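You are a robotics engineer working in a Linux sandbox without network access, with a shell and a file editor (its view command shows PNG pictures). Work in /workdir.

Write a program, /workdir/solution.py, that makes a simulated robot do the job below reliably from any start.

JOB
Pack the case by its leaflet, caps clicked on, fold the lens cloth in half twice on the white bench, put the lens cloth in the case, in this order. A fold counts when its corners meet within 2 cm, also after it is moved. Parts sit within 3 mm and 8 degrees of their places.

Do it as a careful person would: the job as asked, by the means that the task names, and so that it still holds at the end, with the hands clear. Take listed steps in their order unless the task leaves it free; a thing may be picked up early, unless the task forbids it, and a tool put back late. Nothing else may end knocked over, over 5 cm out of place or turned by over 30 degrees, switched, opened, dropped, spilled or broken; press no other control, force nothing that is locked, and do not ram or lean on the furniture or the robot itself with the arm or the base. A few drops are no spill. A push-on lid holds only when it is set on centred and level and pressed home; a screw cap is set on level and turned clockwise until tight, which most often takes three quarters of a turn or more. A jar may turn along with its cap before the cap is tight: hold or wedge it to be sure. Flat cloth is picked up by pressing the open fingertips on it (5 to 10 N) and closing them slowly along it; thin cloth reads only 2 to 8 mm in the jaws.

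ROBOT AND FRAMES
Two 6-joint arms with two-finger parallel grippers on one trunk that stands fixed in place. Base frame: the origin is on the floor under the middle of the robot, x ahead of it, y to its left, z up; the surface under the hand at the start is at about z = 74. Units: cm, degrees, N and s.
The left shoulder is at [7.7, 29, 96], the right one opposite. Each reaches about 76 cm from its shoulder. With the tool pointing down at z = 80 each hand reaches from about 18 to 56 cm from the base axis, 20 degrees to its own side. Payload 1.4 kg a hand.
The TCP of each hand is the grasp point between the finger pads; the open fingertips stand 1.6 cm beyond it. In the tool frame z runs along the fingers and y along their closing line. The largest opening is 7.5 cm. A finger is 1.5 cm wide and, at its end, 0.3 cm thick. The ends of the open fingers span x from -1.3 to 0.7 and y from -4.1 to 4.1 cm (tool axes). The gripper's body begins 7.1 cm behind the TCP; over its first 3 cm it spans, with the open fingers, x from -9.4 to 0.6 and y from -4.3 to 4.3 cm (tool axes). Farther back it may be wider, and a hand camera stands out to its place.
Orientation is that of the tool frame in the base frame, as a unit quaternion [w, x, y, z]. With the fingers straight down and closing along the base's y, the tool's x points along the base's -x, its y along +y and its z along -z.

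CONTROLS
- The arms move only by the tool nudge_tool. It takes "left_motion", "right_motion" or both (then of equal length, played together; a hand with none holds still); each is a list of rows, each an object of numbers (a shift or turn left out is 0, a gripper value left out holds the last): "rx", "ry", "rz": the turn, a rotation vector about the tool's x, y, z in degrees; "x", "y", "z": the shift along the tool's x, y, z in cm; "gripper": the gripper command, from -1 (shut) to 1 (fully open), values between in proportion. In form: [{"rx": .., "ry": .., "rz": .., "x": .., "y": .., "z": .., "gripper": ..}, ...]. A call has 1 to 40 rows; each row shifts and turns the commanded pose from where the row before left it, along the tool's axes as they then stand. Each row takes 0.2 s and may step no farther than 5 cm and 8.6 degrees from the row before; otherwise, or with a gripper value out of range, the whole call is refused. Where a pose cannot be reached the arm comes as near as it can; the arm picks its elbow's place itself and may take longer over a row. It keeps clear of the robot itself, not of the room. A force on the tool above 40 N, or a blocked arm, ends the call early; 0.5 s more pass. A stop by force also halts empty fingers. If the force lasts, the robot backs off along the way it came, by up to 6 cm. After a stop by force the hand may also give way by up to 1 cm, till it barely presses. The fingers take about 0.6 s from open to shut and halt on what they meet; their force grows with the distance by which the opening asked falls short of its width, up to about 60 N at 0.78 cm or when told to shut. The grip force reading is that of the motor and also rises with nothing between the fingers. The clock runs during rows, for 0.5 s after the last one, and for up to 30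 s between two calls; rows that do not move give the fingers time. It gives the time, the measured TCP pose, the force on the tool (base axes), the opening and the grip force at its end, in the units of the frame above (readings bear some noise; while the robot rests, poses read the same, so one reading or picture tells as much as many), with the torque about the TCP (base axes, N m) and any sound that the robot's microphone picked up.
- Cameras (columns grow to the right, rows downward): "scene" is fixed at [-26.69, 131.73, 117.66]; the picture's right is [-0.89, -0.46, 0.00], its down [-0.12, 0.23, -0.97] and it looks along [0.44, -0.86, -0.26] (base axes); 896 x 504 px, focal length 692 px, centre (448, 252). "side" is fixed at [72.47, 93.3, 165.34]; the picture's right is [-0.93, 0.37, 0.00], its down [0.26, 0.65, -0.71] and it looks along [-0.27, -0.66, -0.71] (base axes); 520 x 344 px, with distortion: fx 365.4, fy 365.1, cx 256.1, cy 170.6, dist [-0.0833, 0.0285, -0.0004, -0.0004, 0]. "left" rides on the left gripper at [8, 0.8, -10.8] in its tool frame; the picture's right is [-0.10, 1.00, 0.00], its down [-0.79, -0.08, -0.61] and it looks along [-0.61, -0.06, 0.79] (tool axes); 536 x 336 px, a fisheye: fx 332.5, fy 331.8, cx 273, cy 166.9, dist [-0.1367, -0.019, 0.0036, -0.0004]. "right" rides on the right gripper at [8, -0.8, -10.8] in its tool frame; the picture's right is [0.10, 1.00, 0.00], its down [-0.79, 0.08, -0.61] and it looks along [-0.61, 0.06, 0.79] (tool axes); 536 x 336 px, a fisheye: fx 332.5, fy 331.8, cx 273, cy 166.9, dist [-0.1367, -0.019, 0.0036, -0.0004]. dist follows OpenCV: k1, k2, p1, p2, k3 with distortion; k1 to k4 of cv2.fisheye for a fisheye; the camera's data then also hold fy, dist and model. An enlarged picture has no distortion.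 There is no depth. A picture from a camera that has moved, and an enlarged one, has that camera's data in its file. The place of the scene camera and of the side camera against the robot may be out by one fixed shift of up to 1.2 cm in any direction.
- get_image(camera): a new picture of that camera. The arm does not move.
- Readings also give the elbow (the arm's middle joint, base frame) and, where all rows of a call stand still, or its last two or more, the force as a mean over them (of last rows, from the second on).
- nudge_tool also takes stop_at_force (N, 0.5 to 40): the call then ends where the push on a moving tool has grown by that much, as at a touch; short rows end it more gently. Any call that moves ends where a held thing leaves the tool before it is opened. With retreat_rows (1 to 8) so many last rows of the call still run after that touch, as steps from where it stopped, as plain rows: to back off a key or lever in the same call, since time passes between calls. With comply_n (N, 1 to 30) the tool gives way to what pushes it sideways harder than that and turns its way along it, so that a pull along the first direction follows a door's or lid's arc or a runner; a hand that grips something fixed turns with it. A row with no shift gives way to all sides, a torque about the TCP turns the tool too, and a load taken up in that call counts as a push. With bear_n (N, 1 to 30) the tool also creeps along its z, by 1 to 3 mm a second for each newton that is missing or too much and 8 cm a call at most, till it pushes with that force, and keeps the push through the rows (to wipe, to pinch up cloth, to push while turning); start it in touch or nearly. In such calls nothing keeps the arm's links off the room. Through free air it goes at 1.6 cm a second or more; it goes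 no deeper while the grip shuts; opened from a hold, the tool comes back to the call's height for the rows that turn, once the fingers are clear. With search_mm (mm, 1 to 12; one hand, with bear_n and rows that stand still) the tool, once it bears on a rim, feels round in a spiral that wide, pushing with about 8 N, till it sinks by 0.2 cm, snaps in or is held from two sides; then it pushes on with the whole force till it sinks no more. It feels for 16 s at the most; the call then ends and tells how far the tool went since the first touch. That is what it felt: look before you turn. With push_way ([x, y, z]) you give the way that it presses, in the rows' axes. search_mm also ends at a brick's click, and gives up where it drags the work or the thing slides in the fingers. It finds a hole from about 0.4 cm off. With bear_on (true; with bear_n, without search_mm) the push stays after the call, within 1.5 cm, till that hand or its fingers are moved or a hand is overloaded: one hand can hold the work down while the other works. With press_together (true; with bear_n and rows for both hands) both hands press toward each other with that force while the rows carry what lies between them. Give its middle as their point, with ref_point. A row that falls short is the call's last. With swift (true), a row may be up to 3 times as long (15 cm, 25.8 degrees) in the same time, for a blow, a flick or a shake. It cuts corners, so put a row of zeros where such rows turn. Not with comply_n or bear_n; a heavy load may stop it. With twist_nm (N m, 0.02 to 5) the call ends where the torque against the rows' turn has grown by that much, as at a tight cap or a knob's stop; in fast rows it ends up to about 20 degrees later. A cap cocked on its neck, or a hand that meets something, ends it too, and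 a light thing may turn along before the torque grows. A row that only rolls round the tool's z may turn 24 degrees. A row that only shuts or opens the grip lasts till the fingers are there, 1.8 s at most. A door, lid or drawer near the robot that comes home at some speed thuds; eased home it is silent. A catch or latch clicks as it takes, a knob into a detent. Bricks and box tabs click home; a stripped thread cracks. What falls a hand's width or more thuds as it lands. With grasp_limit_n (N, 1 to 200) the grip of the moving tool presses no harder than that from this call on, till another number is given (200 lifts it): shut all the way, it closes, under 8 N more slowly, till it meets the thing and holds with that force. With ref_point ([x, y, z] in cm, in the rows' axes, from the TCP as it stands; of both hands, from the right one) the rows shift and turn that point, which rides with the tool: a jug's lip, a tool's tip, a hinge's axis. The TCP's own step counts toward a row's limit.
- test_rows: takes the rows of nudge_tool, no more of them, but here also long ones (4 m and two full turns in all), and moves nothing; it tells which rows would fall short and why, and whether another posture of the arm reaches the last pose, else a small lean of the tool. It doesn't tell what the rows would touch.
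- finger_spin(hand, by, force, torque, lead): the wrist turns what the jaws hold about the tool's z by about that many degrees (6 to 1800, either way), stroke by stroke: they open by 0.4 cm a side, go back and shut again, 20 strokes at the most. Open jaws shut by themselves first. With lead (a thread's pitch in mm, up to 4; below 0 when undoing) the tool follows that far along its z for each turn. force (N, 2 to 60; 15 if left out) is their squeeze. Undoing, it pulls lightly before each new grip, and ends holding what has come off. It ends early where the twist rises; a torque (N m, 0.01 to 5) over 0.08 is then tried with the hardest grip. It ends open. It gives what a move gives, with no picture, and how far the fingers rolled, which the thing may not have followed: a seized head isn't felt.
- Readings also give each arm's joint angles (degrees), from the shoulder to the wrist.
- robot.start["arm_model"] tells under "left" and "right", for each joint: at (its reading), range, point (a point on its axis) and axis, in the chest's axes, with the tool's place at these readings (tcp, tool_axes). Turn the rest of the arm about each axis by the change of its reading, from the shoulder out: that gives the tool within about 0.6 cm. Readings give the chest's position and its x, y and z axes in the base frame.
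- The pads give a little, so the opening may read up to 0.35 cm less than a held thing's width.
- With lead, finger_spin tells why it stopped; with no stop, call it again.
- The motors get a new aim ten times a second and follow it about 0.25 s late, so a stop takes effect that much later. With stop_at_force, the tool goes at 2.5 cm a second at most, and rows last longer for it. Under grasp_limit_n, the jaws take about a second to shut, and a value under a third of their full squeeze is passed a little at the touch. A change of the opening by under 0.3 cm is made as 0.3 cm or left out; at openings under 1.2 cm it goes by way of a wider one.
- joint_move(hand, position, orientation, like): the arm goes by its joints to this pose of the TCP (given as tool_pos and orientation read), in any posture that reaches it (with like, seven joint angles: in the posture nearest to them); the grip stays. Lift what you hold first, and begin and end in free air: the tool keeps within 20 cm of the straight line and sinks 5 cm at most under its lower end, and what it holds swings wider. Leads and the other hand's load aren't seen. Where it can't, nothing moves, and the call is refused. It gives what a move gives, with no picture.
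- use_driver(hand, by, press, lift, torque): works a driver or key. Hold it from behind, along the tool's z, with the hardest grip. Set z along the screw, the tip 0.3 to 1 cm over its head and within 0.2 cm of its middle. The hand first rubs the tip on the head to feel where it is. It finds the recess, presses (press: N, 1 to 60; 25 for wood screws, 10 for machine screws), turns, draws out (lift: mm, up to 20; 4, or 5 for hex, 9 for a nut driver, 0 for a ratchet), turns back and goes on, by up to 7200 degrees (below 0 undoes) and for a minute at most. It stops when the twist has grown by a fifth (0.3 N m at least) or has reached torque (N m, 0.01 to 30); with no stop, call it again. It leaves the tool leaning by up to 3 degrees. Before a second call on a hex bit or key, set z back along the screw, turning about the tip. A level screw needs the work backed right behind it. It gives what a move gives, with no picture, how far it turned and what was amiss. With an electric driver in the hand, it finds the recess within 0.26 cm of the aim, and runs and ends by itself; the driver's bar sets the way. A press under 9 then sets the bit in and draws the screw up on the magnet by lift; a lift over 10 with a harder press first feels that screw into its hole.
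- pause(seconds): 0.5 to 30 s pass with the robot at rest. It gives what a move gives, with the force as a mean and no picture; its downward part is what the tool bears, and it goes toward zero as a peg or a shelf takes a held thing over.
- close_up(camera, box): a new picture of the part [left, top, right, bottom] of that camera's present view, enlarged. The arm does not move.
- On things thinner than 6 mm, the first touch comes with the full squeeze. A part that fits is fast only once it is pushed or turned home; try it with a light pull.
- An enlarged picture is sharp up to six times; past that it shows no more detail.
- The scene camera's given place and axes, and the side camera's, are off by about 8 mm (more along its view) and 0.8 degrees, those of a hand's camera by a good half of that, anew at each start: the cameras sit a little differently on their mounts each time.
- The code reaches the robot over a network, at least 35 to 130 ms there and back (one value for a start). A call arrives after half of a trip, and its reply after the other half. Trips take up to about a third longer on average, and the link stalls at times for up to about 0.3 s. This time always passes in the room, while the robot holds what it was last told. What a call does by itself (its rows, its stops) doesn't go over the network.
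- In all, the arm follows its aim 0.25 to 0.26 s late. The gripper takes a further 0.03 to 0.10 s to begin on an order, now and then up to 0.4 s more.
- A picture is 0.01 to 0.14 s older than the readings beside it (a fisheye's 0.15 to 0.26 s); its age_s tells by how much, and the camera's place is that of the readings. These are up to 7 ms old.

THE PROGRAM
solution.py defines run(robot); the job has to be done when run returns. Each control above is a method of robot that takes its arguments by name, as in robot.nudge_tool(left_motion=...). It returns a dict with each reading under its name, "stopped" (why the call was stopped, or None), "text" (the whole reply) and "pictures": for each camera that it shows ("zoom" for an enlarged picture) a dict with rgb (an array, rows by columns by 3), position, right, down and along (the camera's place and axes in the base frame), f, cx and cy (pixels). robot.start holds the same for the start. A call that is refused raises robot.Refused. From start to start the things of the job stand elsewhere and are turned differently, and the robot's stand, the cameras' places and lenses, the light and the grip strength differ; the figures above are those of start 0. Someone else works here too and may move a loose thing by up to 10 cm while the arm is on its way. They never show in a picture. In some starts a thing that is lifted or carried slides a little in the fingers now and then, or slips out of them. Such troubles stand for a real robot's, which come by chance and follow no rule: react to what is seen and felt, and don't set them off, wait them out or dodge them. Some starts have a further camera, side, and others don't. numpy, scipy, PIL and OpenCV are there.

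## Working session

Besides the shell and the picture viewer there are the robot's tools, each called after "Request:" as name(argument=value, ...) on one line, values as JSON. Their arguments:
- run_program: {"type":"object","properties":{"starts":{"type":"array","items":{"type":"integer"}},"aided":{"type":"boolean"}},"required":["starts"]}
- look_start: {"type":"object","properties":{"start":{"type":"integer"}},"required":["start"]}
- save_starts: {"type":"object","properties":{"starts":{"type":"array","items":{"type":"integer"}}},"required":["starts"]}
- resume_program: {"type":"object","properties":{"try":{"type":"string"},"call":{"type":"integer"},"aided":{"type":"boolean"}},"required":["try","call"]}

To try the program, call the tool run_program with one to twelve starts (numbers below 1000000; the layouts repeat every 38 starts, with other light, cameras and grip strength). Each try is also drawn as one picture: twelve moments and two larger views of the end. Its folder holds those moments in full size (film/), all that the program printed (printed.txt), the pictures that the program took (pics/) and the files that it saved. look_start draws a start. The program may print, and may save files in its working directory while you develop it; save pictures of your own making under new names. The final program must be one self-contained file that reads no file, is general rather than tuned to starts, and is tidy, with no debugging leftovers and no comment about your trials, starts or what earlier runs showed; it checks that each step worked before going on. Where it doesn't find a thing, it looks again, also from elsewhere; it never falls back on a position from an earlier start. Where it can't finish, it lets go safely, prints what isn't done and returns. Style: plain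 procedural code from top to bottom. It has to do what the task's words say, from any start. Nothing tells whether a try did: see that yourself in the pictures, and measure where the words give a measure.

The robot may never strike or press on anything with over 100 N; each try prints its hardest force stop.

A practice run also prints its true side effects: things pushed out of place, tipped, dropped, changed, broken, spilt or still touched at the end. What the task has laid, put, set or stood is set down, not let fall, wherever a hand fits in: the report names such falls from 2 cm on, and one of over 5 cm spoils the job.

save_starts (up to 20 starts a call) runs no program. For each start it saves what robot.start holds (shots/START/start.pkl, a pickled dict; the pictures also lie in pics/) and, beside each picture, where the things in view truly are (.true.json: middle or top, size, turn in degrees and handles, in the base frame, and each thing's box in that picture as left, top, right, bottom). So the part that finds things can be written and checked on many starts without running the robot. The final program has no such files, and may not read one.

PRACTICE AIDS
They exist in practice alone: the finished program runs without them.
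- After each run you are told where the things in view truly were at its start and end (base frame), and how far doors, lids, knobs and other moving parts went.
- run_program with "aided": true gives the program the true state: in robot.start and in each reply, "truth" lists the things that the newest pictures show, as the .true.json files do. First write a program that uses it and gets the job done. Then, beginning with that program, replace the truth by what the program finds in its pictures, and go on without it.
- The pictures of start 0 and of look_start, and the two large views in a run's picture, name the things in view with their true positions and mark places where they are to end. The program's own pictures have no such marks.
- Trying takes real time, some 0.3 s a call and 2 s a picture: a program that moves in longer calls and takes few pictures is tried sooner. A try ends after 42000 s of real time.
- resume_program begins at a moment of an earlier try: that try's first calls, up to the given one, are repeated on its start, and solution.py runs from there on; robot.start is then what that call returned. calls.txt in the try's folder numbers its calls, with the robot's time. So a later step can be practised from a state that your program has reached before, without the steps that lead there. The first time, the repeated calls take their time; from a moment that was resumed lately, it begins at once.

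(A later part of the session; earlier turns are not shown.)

```bash
cd /workdir/dev; wc -l p*.py; cat p8.py
```

```text
   207 p1.py
   256 p2.py
   300 p3.py
   295 p3_v13.py
   313 p4.py
    87 p5.py
   359 p6.py
   117 p7.py
   114 p7_v4.py
   128 p7_v5.py
   114 p7_v6.py
   534 p8.py
   180 p8_old.py
   366 p8_sfold.py
   505 p8_v10.py
   505 p8_v11.py
   510 p8_v12.py
   529 p8_v13.py
   532 p8_v14.py
   313 p8_v2.py
   318 p8_v3.py
   352 p8_v4.py
   407 p8_v5.py
   441 p8_v6.py
   438 p8_v7.py
   465 p8_v8.py
   512 p8_v9.py
    66 p9.py
    17 pa.py
    13 pf.py
    16 pg.py
    13 ph.py
    17 pv.py
  9339 total
# ---------------------------------------------------------------- handling the cloth

TIP = shift(.7, 0, 1.6)     # the corner of the fingertips that meets the bench
INSET = 1.2                 # how far from the cloth's side the fingertips pinch
LEANS = np.array([(turn, pitch, roll) for turn in range(-36, 37, 12) for pitch in (-15, -5, 5, 15, 25, 35, 40, 45)
                  for roll in range(-45, 61, 15)], float)
UPRIGHT = LEANS[(LEANS[:, 2] == 0) & (LEANS[:, 1] > 0)]
# First fold: how far past the middle each hand pinches, and its roll in laying down.
PAST, ROLL = {'left': .25, 'right': -.05}, {'left': 15, 'right': 45}
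GIRTH = np.array([8, 8, 8, 8, 6, 5, 4.5, 4.5, 4.5, 4.5])    # radii of an arm, from the shoulder to the hand
LOOSE, STRICT = (25, 50, 45), (10, 30, 12)      # leeways of a lean
NO_WAY = 50                 # the cost of what cannot be done
# Ways of the fingertips: distance to the side on which the cloth comes to lie, and height.
HOVER = np.array([(0, 0), (0, 7)])
LAY = np.array([(20, 14.5), (19, 12.2), (14, 10.3), (9, 7), (5, 3.5), (0, 1.2)])
GAPE = 5.9                  # opening of the fingers before they scoop
SWING = .8                  # degrees by which the line of the hands turns for each cm of laying down
PULLS = (13, 17, 21)        # how far the strip may be drawn in as its near end is lifted
HEM = np.array([2.55, .45])  # how far the scooped corner comes to lie beyond the fingertips, ahead and to the left
EDGE = {'left': 2.9, 'right': 1.1}      # how far from the strip's sides the hands scoop
BEHIND, STAND, TILT = .4, 2.1, 4.0
SKEW = -2


def leaning(points, yaw, leans):
    """Tool poses with the fingertips at the points, for each lean (turn, pitch and roll) from the yaw."""
    turn, pitch, roll = np.reshape(leans, (-1, 3)).T
    R = Rotation.from_euler('ZXY', np.c_[yaw + turn, roll, 180 - pitch], degrees=True).as_matrix()
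    poses = np.tile(np.eye(4), np.shape(points)[:-1] + (len(R), 1, 1))
    poses[..., :3, :3], poses[..., :3, 3] = R, np.asarray(points)[..., None, :] - R @ TIP[:3, 3]
    return poses


def way_points(places, line, way):
    """The points of a way that ends at each of the places, coming from the left of the line."""
    xy = np.reshape(places, (-1, 1, 2)) + way[:, :1] * direction(line + 90)
    return np.dstack([xy, np.broadcast_to(BENCH + way[:, 1], xy.shape[:2])])


def lean_costs(hand, points, yaw, leans, liked=(0, 15, 0), fence=(0, np.inf), leeway=LOOSE):
    """What each lean costs at each point; much if out of reach, in the way of things, or beyond the fence.

    The fence keeps the hands apart. It is given by its bearing and its distance from the fingertips.
    """
    hull = few_hand_points(5) - TIP[:3, 3]
    cloud = hull[hull[:, 2] < -3] @ leaning(np.zeros(3), yaw, leans)[:, :3, :3].transpose(0, 2, 1)
    room = joint_room(hand, leaning(points, yaw, leans))
    free = (room > -8) & ((cloud[..., :2] @ direction(fence[0])).max(1) < fence[1])
    index = np.nonzero(free)
    cloud = points[index[:-1]][:, None] + cloud[index[-1]]
    free[index] = (on_map(W['floor'], cloud) < cloud[..., 2] - 1).all(1)
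    return (3 * np.exp(-np.maximum(room, -8) / 3) + NO_WAY * (room < 0) + 9 * NO_WAY * ~free
            + (((leans - liked) / leeway) ** 2).sum(1))


def line_ends(middles, line, span):
    """Place, yaw and fence of each hand on a line: far apart both face along it, close together they face each other."""
    left, right = (middles + s * span / 2 * direction(line) for s in (1, -1))
    if span > 20:
        return {'right': (right, line, (line, 7.5)), 'left': (left, line, (line + 180, span - 9))}
    return {'right': (right, line, (line, 3.5)), 'left': (left, line + 180, (line + 180, 2.4))}


def skeleton(hand, poses):
    """Middles of balls, with the radii in GIRTH, that fill the arm at each of the poses."""
    q = np.radians(joints_for(hand, poses))
    out = np.c_[direction(-SIDE[hand] * np.degrees(q[:, 0])), np.zeros(len(q))]
    angles = np.c_[q[:, 1], q[:, 1] + q[:, 2] - np.pi / 2, q[:, 1] + q[:, 2]][:, [0, 0, 0, 1, 2, 2, 2, 2], None]
    links = np.array([8.8, 8.8, 8.8, 6, 6.1, 6.1, 6.1, 6.1])[:, None] * (np.sin(angles) * out[:, None] + np.cos(angles) * [0, 0, 1])
    arm = [6, 30 * SIDE[hand], 96] + 2 * out[:, None] + np.cumsum(links, 1)
    return np.hstack([arm, placed_points(poses, np.array([(-4.4, 0, -16.6), (-4.4, 0, -11)]))])


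def lean_pair(point, line, span, liked, leeway=LOOSE):
    """The cost and the poses of the best leans for both hands around a point, with the arms clear of each other."""
    costs, poses, balls = [], [], []
    for hand, (place, yaw, fence) in line_ends(point[:2], line, span).items():
        cost = lean_costs(hand, np.r_[place, point[2]][None], yaw, LEANS, liked[hand], fence, leeway)[0]
        good = cost.argsort()[:60]
        costs.append(cost[good])
        poses.append(leaning(np.r_[place, point[2]], yaw, LEANS[good]))
        balls.append(skeleton(hand, poses[-1]))
    gaps = (norm(balls[0][:, None, :, None] - balls[1][:, None]) - GIRTH[:, None] - GIRTH).min((2, 3))
    cost = costs[0][:, None] + costs[1] + np.exp(np.minimum(4 - gaps, 6))
    i, j = np.unravel_index(cost.argmin(), cost.shape)
    note(('gap', gaps[i, j]))
    return cost[i, j], {'right': poses[0][i], 'left': poses[1][j]}


def both_cost(middles, line, span, way):
    """For each middle the cost of having both hands upright on the line, at the heights of the way."""
    return sum(lean_costs(hand, way_points(places, line, way), yaw, UPRIGHT, fence=fence).mean(1).min(-1)
               for hand, (places, yaw, fence) in line_ends(middles, line, span).items())


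def lay_cost(end, line, span):
    """The cost of drawing the hanging cloth down till the fingertips are around the end."""
    liked, way = {hand: (0, 20, ROLL[hand]) for hand in SIDE}, LAY[[0, 3, -1]]
    return np.mean([lean_pair(point, line + SWING * aside, span, liked, LOOSE if aside else STRICT)[0]
                    for point, aside in zip(way_points(end, line, way)[0], way[:, 0])])


def flip_costs(middles, line, width, length, pull):
    """For each middle of a strip, the cost of laying its near end on its far end."""
    ahead, span = direction(line - 90), width - sum(EDGE.values())
    starts = middles - (length / 2 - 3) * ahead
    room = (middles - pull * ahead)[:, 0] - abs(ahead[1]) * width / 2 - W['front']
    return (both_cost(starts - ahead, line, span, HOVER) + both_cost(starts - (pull - 8) * ahead, line, span, np.array([(0, 13)]))
            + both_cost(starts + (length - 1 - pull) * ahead, line, span, HOVER) + room / 15 + NO_WAY * (room < 2) + (pull - 13) / 2)


def free_places(line, width, length, step=2.0):
    """Middles at which such a rectangle lies on the bench, clear of all things."""
    middles = grid_points(np.arange(W['front'] + 6, 62, step), np.arange(-40, 40, step))[:, :2]
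    ground = spots((middles[:, None], line, width, length), *grid_points(*[np.linspace(-1, 1, 15)] * 2).T[:2])
    return middles[((on_map(W['floor'], ground) == BENCH) & (ground[..., 0] > W['front'])).all(1)]


def cheapest(options, what):
    """The rest of the option whose first entry, its cost, is the lowest."""
    best = min(options, key=lambda option: option[0], default=[np.inf])
    note(('cost', what, round(best[0], 1)))
    if best[0] > NO_WAY / 3:
        raise Trouble('there is no way to ' + what)
    return best[1:]


def fingertips(hand):
    return (tool_now(hand) @ TIP)[:3, 3]


def gather(hands, widths, steps=np.zeros(3)):
    """Closes the fingers through the widths while each hand's command is shifted by the steps.

    A fold that slips between the fingers stops the robot; then the rest is sent anew.
    """
    steps = np.broadcast_to(steps, (len(widths), 3))
    angles = {hand: np.array([joints_for(hand, shift(*step) @ W['command'][hand]) for step in steps]) for hand in hands}
    rows = np.arange(len(widths))
    for _ in range(4):
        if send({hand: q[rows] for hand, q in angles.items()}, widths[rows]):
            break
        done = abs(widths - max(map(opening, hands))).argmin()
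        rows = np.r_[done, done:len(widths)]


def bear_down(hand, force):
    for _ in range(3):
        height = fingertips(hand)[2]
        if press(hand, TIP, force) and height - fingertips(hand)[2] < .6:
            break


def land(hand, down, width, force):
    """Presses the open fingertips on the cloth at the pose."""
    glide(hand, shift(z=.8) @ down, 1.5, width)
    settle(hand, shift(z=.8) @ down, within=(.15, .15, .4, .7, .7, 3))
    glide(hand, shift(z=-.2) @ down, .4)
    bear_down(hand, force)


def pinch(hands, width, sweep=(0, 0)):
    """Closes the fingers along the cloth on which they press; gives the hands that have not got it.

    With a sweep the hands move that way meanwhile, so that the finger on that side stays where it is.
    The press is eased before the fingers shut, or cloth would jam under them.
    """
    W['squeeze'].update(dict.fromkeys(hands, 200))
    widths = np.arange(width, 1.25, -.35 if any(sweep) else -.2)
    gather(hands, widths, np.c_[np.outer((width - widths) / 2 + 1.3, sweep), (widths - width) / 20])
    for hand in hands:
        press(hand, TIP, 1.5)
    gather(hands, np.zeros(2))
    for hand in hands:
        press(hand, TIP, 0)
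        if opening(hand) > .6 and any(sweep):
            note(('aim', 'jam', hand, opening(hand)))
            glide(hand, shift(z=.5) @ tool_now(hand), .2, opening(hand) + .35)
            gather([hand], np.zeros(3))
            note(('aim', 'jam', hand, opening(hand)))
    return [hand for hand in hands if opening(hand) < .08]


def scoop(downs, inward):
    """Gathers all layers at an edge of the cloth: one finger sweeps in over the bench while the other stays on the cloth."""
    for hand, down in downs.items():
        tip = (down @ TIP)[:3, 3]
        land(hand, pose(rot(TILT * np.r_[inward[1], -inward[0], 0]), tip) @ shift(*-tip) @ down, GAPE, 6)
    note('landed2')
    return pinch(downs, GAPE, inward)


def glide_all(ends):
    follow(paths_to({hand: tool_now(hand) for hand in ends}, ends, 1))


def lift(hands, height):
    glide_all({hand: shift(z=height) @ tool_now(hand) for hand in hands})


def unpinch(hands, width, height=6):
    """Opens the fingers and lifts them off."""
    widths = np.minimum(np.arange(1.3, width + 1, .6), width)
    follow({hand: [tool_now(hand)] * len(widths) for hand in hands}, widths)
    lift(hands, height)


def slide(piece, goal, goal_line):
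    """Draws the flat cloth over the bench under both fingertips, till its middle lies at the goal."""
    middle, line, width, length = piece
    steps = np.linspace(0, 1, 3 + int(max(norm(goal - middle), abs(goal_line - line) / 3) / 1.5))
    frames = np.array([pose(rot([0, 0, line - 90 + k * (goal_line - line)]), [*(middle + k * (goal - middle)), BENCH])
                       for k in steps])
    options = []
    for x, y, _ in grid_points(np.array([-1, 0, 1]) * (length / 2 - 5), np.array([-1, 0, 1]) * (width / 2 - 5.5)):
        way = apply(frames[-1], [x, y, 0]) - apply(frames[0], [x, y, 0])
        lead = unit(way) @ (apply(frames[0], [x, y, 0]) - frames[0][:3, 3])
        for hand in SIDE:
            for yaw in range(-180, 180, 30):
                for pitch in (5, 20, 35):
                    poses = frames @ tool([x, y, 0], yaw, pitch) @ inv(TIP)
                    room, cloud = joint_room(hand, poses).min(), placed_points(poses, few_hand_points(6))
                    if room > 2 and (on_map(W['floor'], cloud) < cloud[..., 2] + 1).all():
                        options.append((-norm(way) - lead + pitch / 10 + 20 / room, hand, poses))
    hand, poses = cheapest(options, 'slide the cloth into reach')
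    use(hand)
    travel(hand, shift(z=2) @ poses[0], 6)
    settle(hand, shift(z=.6) @ poses[0], within=(.5, .5, .4, .6, .6, 5))
    follow({hand: [poses[0]] * 8 + list(poses)}, bear_n=3)
    lag = (poses[-1] @ TIP)[:2, 3] - fingertips(hand)[:2]       # the soft wrist stays behind by about as much each time
    follow({hand: path_to(tool_now(hand), shift(*lag) @ poses[-1], least=8)}, bear_n=3)
    glide(hand, shift(z=4) @ tool_now(hand), 1.5)


def bring_near(piece):
    """Slides the flat cloth to where both hands reach the ends of its midline; tells whether that was needed."""
    middle, line, width, length = piece
    now, options = both_cost(middle, line, width - 2 * INSET, HOVER)[0], []
    for goal_line in range(70, 111, 10):
        middles = free_places(goal_line, width - 1, length - 1, 1.5)
        cost = both_cost(middles, goal_line, width - 2 * INSET, HOVER) + norm(middles - middle) / 40
        options += [(c + abs(goal_line - line) / 100, m, goal_line) for c, m in zip(cost, middles)]
    goal, goal_line = cheapest(options + [(now - .8, middle, line)], 'reach the cloth with both hands')
    if goal is not middle:
        slide(piece, goal, goal_line)
    return goal is not middle


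# ---------------------------------------------------------------- folding

def pose_to_see(hand, down, places):
    """The pose nearest to a hover over down at which the hand's camera shows most of the ground around the places."""
    view, wrist = W['open view'][hand], shift(-4.4, 0, -24)
    around = np.vstack([grid_points([x - 1.6, x + 1.6], [y - 1.6, y + 1.6]) for x, y in places])
    options = []
    for tilt, height, _ in grid_points(np.arange(0, 36, 5), np.arange(7, 20)):
        T = shift(z=height) @ down @ wrist @ twist([0, 0, 0, 0, tilt, 0]) @ inv(wrist)
        cloud = apply(T, hand_points(4))
        if (T @ TIP)[2, 3] > BENCH + 5.5 and (cloud[:, 2] > on_map(W['floor'], cloud) + 1.5).all():
            hidden = ~usable(view, project(view, apply(view['tool'] @ inv(T), around)))
            options.append((hidden.sum() + tilt / 25 + height / 15 + np.maximum(1 - joint_room(hand, T), 0), T))
    return cheapest(options, 'look at the cloth')[0]


def upright_lean(hand, place, yaw, fence):
    return UPRIGHT[lean_costs(hand, way_points(place, 0, HOVER), yaw, UPRIGHT, fence=fence)[0].sum(0).argmin()]


def view_from_above(hand, down, places):
    """Takes a picture of the places and then hovers over the pose."""
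    travel(hand, pose_to_see(hand, down, places), 4)
    view = look(hand)
    glide(hand, shift(z=4) @ down)
    return view


def aim_between(hand, down, piece):
    """Moves the pose for a pinch at the hand's side of the flat cloth till it is midway between the two corners."""
    line, place, out = piece[1], (down @ TIP)[:2, 3], direction(piece[1]) * SIDE[hand]
    corners, ahead = spots(piece, [1, -1], SIDE[hand]), direction(line - 90)
    view = view_from_above(hand, down, corners)
    seen = [see_corner(view, corner, bearing(corner - piece[0])) for corner in corners]
    edge = see_edge(view, place + INSET * out - 2.5 * ahead, 5 * ahead, -out)
    moved = [ahead @ (found - corner) for found, corner in zip(seen, corners) if found is not None]
    note(('aim', hand, *seen, edge))
    if edge is None and not moved:
        raise Trouble('the cloth is not where it was')
    return shift(*((np.mean(moved) if moved else 0) + PAST[hand]) * ahead - (edge or 0) * out) @ down


def move_line(point, line, span, liked, leeway=LOOSE, width=None):
    """Brings the fingertips of both hands together onto a line around a point; with a width they open on the way."""
    for _ in range(3):
        left, right = fingertips('left'), fingertips('right')
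        start, start_line, ways = (left + right) / 2, bearing(left - right), {hand: [tool_now(hand)] for hand in SIDE}
        for k in np.linspace(0, 1, 2 + int(max(norm(point - start) / 6, abs(line - start_line) / 15)))[1:]:
            poses = lean_pair(start + k * (point - start), start_line + k * (line - start_line), span, liked, leeway)[1]
            for hand, way in paths_to({hand: way[-1] for hand, way in ways.items()}, poses, .4 if width else 1.5, 4).items():
                ways[hand] += way
        widths = width and np.minimum(opening('left') + .7 * np.arange(2, len(ways['left']) + 1), width)
        done = follow({hand: way[1:] for hand, way in ways.items()}, widths)
        if min(map(opening, SIDE)) < .06:
            raise Trouble('the cloth slipped from the fingers')
        if done:
            return poses
    raise Trouble('the hands met something')


def plan_strip(piece):
    """Where the fingertips end the first fold, and on what line, so that both hands reach the strip for the second."""
    middle, line, width, length = piece
    span, options = width - 2 * INSET, []
    for margin in (1.7, .8):
        W['floor'] = floor_map(margin)
        for goal_line in range(-20, 31, 10):
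            middles, left = free_places(goal_line, width + 2 * margin, length / 2 + 3, 1.5), direction(goal_line + 90)
            ends = middles - (length / 4 - 2.3) * left
            cost = np.min([np.mean([flip_costs(middles + astray * left, goal_line + 90, length / 2, width, pull)
                                    for astray in (0, 1.5 * margin)], 0) for pull in PULLS], 0) + norm(middles - middle) / 100
            for i in (cost + both_cost(ends, goal_line, span, LAY[-1:]) / 10).argsort()[:12]:
                options.append(((cost[i] + lay_cost(ends[i], goal_line, span)) / 5 + abs(goal_line) / 500, ends[i], goal_line))
        if any(option[0] < 3 for option in options):
            break
    return cheapest(options, 'lay down the folded cloth')


def fold_first(piece):
    """Lifts the cloth by both ends of its midline, so that the halves hang together, and draws it down as a strip."""
    middle, line, width, length = piece
    goal, goal_line = plan_strip(piece)
    W['floor'] = floor_map(.8)
    leans, downs = {}, {}
    park('left')
    for hand, (place, yaw, fence) in line_ends(middle, line, width - 2 * INSET).items():
        leans[hand] = upright_lean(hand, place, yaw, fence)
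        downs[hand] = aim_between(hand, leaning(np.r_[place, BENCH], yaw + SKEW, leans[hand])[0], piece)
    note(('fold', goal, goal_line, *leans.values()))
    empty = list(downs)
    for gape in (4.2, 4.6, 5.2):
        for hand in empty:
            land(hand, downs[hand], gape, 8)
        pinch(empty, gape)
        lift(empty, 1.5)
        empty = [hand for hand in SIDE if opening(hand) < .08]
        if not empty:
            break
        note(('aim', 'again', empty))
        lift(empty, 2)
    else:
        raise Trouble('the hands did not get the cloth')
    note('pinched')
    left, right = fingertips('left'), fingertips('right')
    span, rolled = norm(left - right) - .3, {hand: (0, leans[hand][1], ROLL[hand]) for hand in SIDE}
    lift(SIDE, 2)
    move_line((left + right) / 2 + [0, 0, 15.5], bearing(left - right), span, leans)
    for k, point in enumerate(way_points(goal, goal_line, LAY)[0]):
        move_line(point, goal_line + SWING * LAY[k, 0], span, *((leans,) if k < 1 else (rolled,) if k < 4 else (rolled, STRICT)))
    unpinch(SIDE, 3.5)
    note('rel')
    park_both()
    return goal + (length / 4 - 2.3) * direction(goal_line + 90), goal_line + 90, length / 2, width


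def scoop_end(piece):
    """Scoops up both layers of the strip's near end. Gives the leans, and how far from the side the left hand holds."""
    _, line, width, _ = piece
    axes = direction(line + np.array([-90, 0]))
    ends = line_ends(spots(piece, -1, 0) + [GAPE / 2 - STAND, (EDGE['right'] - EDGE['left']) / 2] @ axes, line, width - sum(EDGE.values()))
    leans, corners, empty = {hand: upright_lean(hand, *end) for hand, end in ends.items()}, {}, list(ends)
    park('left')
    for _ in range(4):
        downs = {}
        for hand in empty:
            corner, down = spots(piece, -1, SIDE[hand]), leaning(np.r_[ends[hand][0], BENCH], ends[hand][1], leans[hand])[0]
            seen = see_corner(view_from_above(hand, down, [corner]), corner, line + 90 - 45 * SIDE[hand])
            note(('aim', hand, corner, seen))
            corners[hand] = corner if seen is None else seen
            downs[hand] = shift(*corners[hand] - corner) @ down
        empty = scoop(downs, axes[0])
        note('shut2')
        if not empty:
            inset, holds = (corners['left'] - fingertips('left')[:2]) @ axes[1], {hand: tool_now(hand) for hand in SIDE}
            glide_all({hand: shift(*.9 * axes[0], 4) @ T for hand, T in holds.items()})
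            left_behind = cloth_share(look('left'), corners['left'] + [1.2, -1.5] @ axes, .8)
            note(('aim', 'behind', round(left_behind, 2)))
            note('lifted2')
            empty = [hand for hand in SIDE if opening(hand) < .08 or hand == 'left' and left_behind > BEHIND]
            if not empty:
                return leans, inset
            glide_all({hand: shift(*-axes[0] * (hand in empty), .5) @ T for hand, T in holds.items()})
        unpinch(empty, 3)
    raise Trouble('the hands do not get both layers of the cloth')


def smooth_hem(laid, axes):
    """Lets go of the rolled hem and unrolls it: one finger holds the cloth down behind it while the other opens over it."""
    unpinch(laid, 2, 1.5)
    follow({hand: [shift(z=z) @ tool_now(hand) for z in (.7, 1.4, 2.3, 3.5)] for hand in laid}, 3.5)
    note('free2')
    skim = rot(-4 * np.r_[axes[1], 0])
    for hand, T in laid.items():
        back = np.r_[(T @ TIP)[:2, 3] - 3 * axes[0], BENCH]
        down = pose(skim @ tool(back, *heading(T))[:3, :3], back) @ inv(TIP)
        glide(hand, shift(z=5) @ down, 1.5, 1.2)
        land(hand, down, 1.2, 4)
    note('borne2')
    widths = np.arange(1.6, 7.3, .4)
    gather(laid, widths, np.outer((widths - 1.2) / 2 + 1, skim[:, :2] @ axes[0]))
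    note('stroked2')


def fold_second(piece):
    """Lays the strip's near end on its far end and strokes it flat."""
    middle, line, width, length = piece
    axes = direction(line + np.array([-90, 0]))
    pull = cheapest([(flip_costs(middle[None], line, width, length, pull)[0] / 5, pull) for pull in PULLS], 'fold the strip')[0]
    leans, inset = scoop_end(piece)
    start, across = (fingertips('left') + fingertips('right'))[:2] / 2, (fingertips('left') - fingertips('right'))[:2]
    span, turn = norm(across) - .2, 0
    for along, z in (6.1 - pull, 13), (9.1 - pull, 10.5):
        move_line(np.r_[start + along * axes[0], BENCH + z], bearing(across), span, leans)
    note('way2')
    far = spots(piece, 1, 1) + [-pull, 2.4] @ axes
    for along, aside, z in (-5, 1.5, 5), (-2.5, 1.5, 2.7), (0, .5, 1.8), (0, 0, .8):
        end = far + ([along, aside - inset] - HEM) @ axes - span / 2 * direction(line + turn)
        poses = move_line(np.r_[end, BENCH + z], line + turn, span, leans, STRICT)
        seen = see_corner(look('left'), far, line - 45) if aside else None
        note(('aim', 'far', far, seen, round(inset, 1)))
        far = far if seen is None else seen
        other = see_corner(look('right'), far - width * axes[1], line - 135, height=1.2) if aside and not along else None
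        turn = turn if other is None else np.clip(bearing(far - other) - line, -6, 6)
    for hand, T in poses.items():
        settle(hand, T @ TIP, TIP, (.15, .15, .3, 4, 4, 8), 4)
    note('laid2')
    smooth_hem(poses, axes)
    lift(SIDE, 7)
    note('rel2')
    park('right')
    W['active'] = 'left'
    return far - [length / 4, width / 2] @ axes, line, width, length / 2


# ---------------------------------------------------------------- bringing the folded cloth into the case

NIP = 2.5       # how far from the closed corner the fingertips pinch
TRAIL = 10.0    # how far behind the fingertips lies the point about which the dragged cloth turns
LANE = -21.0    # the x, in the case's frame, along which it passes the case


def drag_way(place, course, reach):
    """Points of the fingertips and courses that draw the cloth along the front of the case and slantwise into the bay.

    The cloth's middle is reach behind the fingertips.
    """
    case = W['scene']['case']
    slant = direction(45)
    pivot = apply(inv(case), np.r_[place - TRAIL * direction(course), BENCH])[:2]
    stations = [(LANE, min(pivot[1] - 8, CASE_HALF[1] + 12)), BAY_MIDDLE + LANE * slant / slant[0],
                BAY_MIDDLE - (TRAIL - reach + .8) * slant]
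    stations = stations[2 if pivot[1] - pivot[0] < BAY_MIDDLE[1] + 4 else 1 if pivot[1] < CASE_HALF[1] + 14 else 0:]
    pivots, courses = [pivot], [course - bearing(case[:, 0])]
    for station in stations:
        turn = (bearing(station - pivots[-1]) - courses[-1] + 180) % 360 - 180
        swing, run = 1 + int(abs(turn) / 9), 1 + int(norm(station - pivots[-1]) / 2)
        pivots += [pivots[-1]] * swing + list(np.linspace(pivots[-1], station, run + 1)[1:])
        courses += list(courses[-1] + turn * np.minimum(np.arange(1, swing + run + 1) / swing, 1))
    xy = np.array(pivots) + TRAIL * direction(np.array(courses))
    outside = (abs(xy) - CASE_HALF).max(1)
    heights = np.interp(outside, [4, 8], [CASE_RIM + 1.5, 1.6])
    return apply(case, np.c_[xy, heights]), np.array(courses) + bearing(case[:, 0])


def plan_drag(points, courses):
    """The hand, its pose for the pinch and its poses along as much of the way as is best done with one hold."""
    holds = []
    for hand in SIDE:
        for flip in (0, 180):
            along = np.array([lean_costs(hand, p[None], c + flip, LEANS, (0, 20, 0))[0] for p, c in zip(points, courses)])
            take = np.array([lean_costs(hand, way_points(p[:2], 0, HOVER), c + flip, UPRIGHT, (0, 20, 0))[0].mean(0)
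                             for p, c in zip(points, courses)]) + (UPRIGHT[:, 0] / 12) ** 2 + 9 * (points[:, 2:] > BENCH + 2)
            holds.append((hand, flip, along, take))
    rest = np.zeros(len(points))
    for i in range(len(points) - 2, -1, -1):
        options = [(2 + take[i].min() + np.maximum.accumulate(along[i:].min(1))[1:] + rest[i + 1:], hand, flip, along, take)
                   for hand, flip, along, take in holds]
        cost, hand, flip, along, take = min(options, key=lambda option: option[0].min())
        rest[i] = cost.min()
    cheapest([(rest[0] - 4,)], 'bring the cloth to the case')
    poses = [leaning(p, c + flip, LEANS[k])[0] for p, c, k in zip(points[:cost.argmin() + 2], courses, along.argmin(1))]
    return hand, leaning(np.r_[points[0, :2], BENCH], courses[0] + flip, UPRIGHT[take[0].argmin()])[0], poses


def drag(hand, down, poses):
    """Pinches the cloth at the pose down and draws it through the poses, as far as it stays in the fingers."""
    land(hand, down, 6, 5)
    if pinch([hand], 6):
        return
    note('nipped')
    way = sum((path_to(A, B, 1.5, 5) for A, B in zip([tool_now(hand)] + poses, poses)), [])
    for i in range(0, len(way), 12):
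        if not follow({hand: way[i:i + 12]}) or opening(hand) < .08:
            return
        note('dragged')
    glide(hand, shift(z=BENCH + 1.2 - fingertips(hand)[2]) @ tool_now(hand), .6)


def stow(piece, course):
    """Draws the folded cloth by its closed corner, which points along the course, till it is seen in the bay."""
    for _ in range(7):
        middle, line, width, length = piece
        reach = np.hypot(width, length) / 2 - NIP
        place = middle + reach * direction(course)
        points, courses = drag_way(place, course, reach)
        hand, down, poses = plan_drag(points, courses)
        note(('drag', hand, place, course, heading(down), len(poses), len(points)))
        use(hand)
        travel(hand, shift(z=7) @ down, 6)
        corner = place + NIP * direction(course)
        seen = see_corner(look(hand), corner, course, 4, .7)
        drag(hand, down if seen is None else shift(*seen - corner) @ down, poses[1:])
        course = courses[norm(points[:, :2] - fingertips(hand)[:2]).argmin()]
        piece = fingertips(hand)[:2] - reach * direction(course), course + 45, width, length
        unpinch([hand], 4.5)
        note('left')
        piece = rectangle(see_cloth(hand, piece), course + 45)
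        course = piece[1] - 45
        note(('aim', 'bay', apply(inv(W['scene']['case']), [*piece[0], BENCH])[:2] - BAY_MIDDLE, piece[1:]))
        if max(piece[2:]) > 1.5 * max(width, length):
            raise Trouble('the cloth has come unfolded')
        if (abs(apply(inv(W['scene']['case']), [*piece[0], BENCH])[:2] - BAY_MIDDLE) < 3).all():
            return
    raise Trouble('the cloth does not get into the bay')
```

```bash
cd /workdir/dev; cat p9.py; cat fin.py; cat b.sh; cat v.py
```

```text
# ---------------------------------------------------------------- the job

def let_cloth_go():
    """Lowers what the hands hold of the cloth, lets go and gets the hands out of the way."""
    holding = [hand for hand in SIDE if opening(hand) < 1.2]
    if holding:
        follow(paths_to({hand: tool_now(hand) for hand in holding},
                        {hand: shift(z=on_map(W['floor'], fingertips(hand)) + 1.5 - fingertips(hand)[2]) @ tool_now(hand)
                         for hand in holding}, 1))
        unpinch(holding, 4)
    back_off()
    park_both()


def fold_cloth():
    """Folds the cloth twice, looking at its outline before and after each step. Gives the packet's rectangle."""
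    piece = rectangle(W['cloth']) if len(W['cloth']) else (apply(W['scene']['case'], [-8, 35, 0])[:2], 90, 40, 40)
    piece, slides = rectangle(see_cloth('left', piece)), 0
    side = (piece[2] + piece[3]) / 2
    for _ in range(10):
        try:
            if min(piece[2:]) > .75 * side:
                slides += 1
                if slides > 4 or not bring_near(piece):
                    note(('stage', 'FLAT', piece))
                    piece = fold_first(piece)
            elif piece[3] > .75 * side:
                note(('stage', 'STRIP', piece))
                piece = fold_second(piece)
            elif piece[2] < .75 * side:
                note(('stage', 'PACKET', piece))
                return piece
        except Trouble:
            note(('trouble',))
            let_cloth_go()
        piece = rectangle(see_cloth('left', piece), piece[1])
    raise Trouble('the cloth does not get folded')


def run(robot):
    W.update({'robot': robot, 'reply': robot.start, 'heard': '', 'active': None, 'command': {}, 'open view': {},
              'scene': {}, 'lost': {}, 'missed': [], 'clicked': set(), 'adrift': set(),
              'whites': {hand: [] for hand in SIDE}})
    for key, value in (('offset', np.zeros(6)), ('drift', np.zeros(3)), ('mount', np.eye(4)), ('sag', np.zeros(6)),
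                       ('squeeze', 200)):
        W[key] = dict.fromkeys(SIDE, value)
    to_do = ['packing the case', 'folding the cloth', 'putting the cloth in the case']
    try:
        views = survey()
        W['front'], W['cloth'] = find_front(views), cloth_outline(views)[0]
        pack_case()
        to_do.pop(0)
        note(('stage', 'PACKED', None))
        W['floor'] = floor_map(1.5)
        packet = fold_cloth()
        to_do.pop(0)
        stow(packet, packet[1] + 135)
        to_do.pop(0)
        park(W['active'])
    except Trouble as trouble:
        note(('trouble',))
        print('Not done: %s, as %s.' % (', '.join(to_do) or 'parking the hand', trouble))
        with contextlib.suppress(Trouble):
            let_cloth_go() if 'floor' in W else back_off()
"""builds the final solution.py"""
import re,py_compile
t=''.join(open(f'/workdir/dev/p{i}.py').read().strip('\n')+'\n\n\n' for i in range(1,10)).rstrip('\n')+'\n'
t=''.join(l for l in t.splitlines(True) if not re.search(r'\bnote\(',l))
open('/workdir/solution.py','w').write(t);py_compile.compile('/workdir/solution.py',doraise=True)
print(t.count('\n'),'lines; longest',max(map(len,t.split('\n'))))
#!/bin/bash
cd /workdir/dev; ./mk.sh p1.py p2.py p3.py p4.py p5.py p6.py p7.py p8.py p9.py dbg.py cx.py rx.py y0.py y4.py z1.py "$@"


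V=[dict(CTILT=a,SPOT=b) for a in (7,12) for b in((5,3.5),(8.5,3.5))]
VAR=dict(zip([3420+k for k in (29,10,1,6,24,0,4,11,33,28,5,21)],[V[i%4] for i in range(12)]));ZOOM=('rel2',)
_run5=run
def run(robot):
    globals().update(VAR.get(START,{}));_run5(robot)
```

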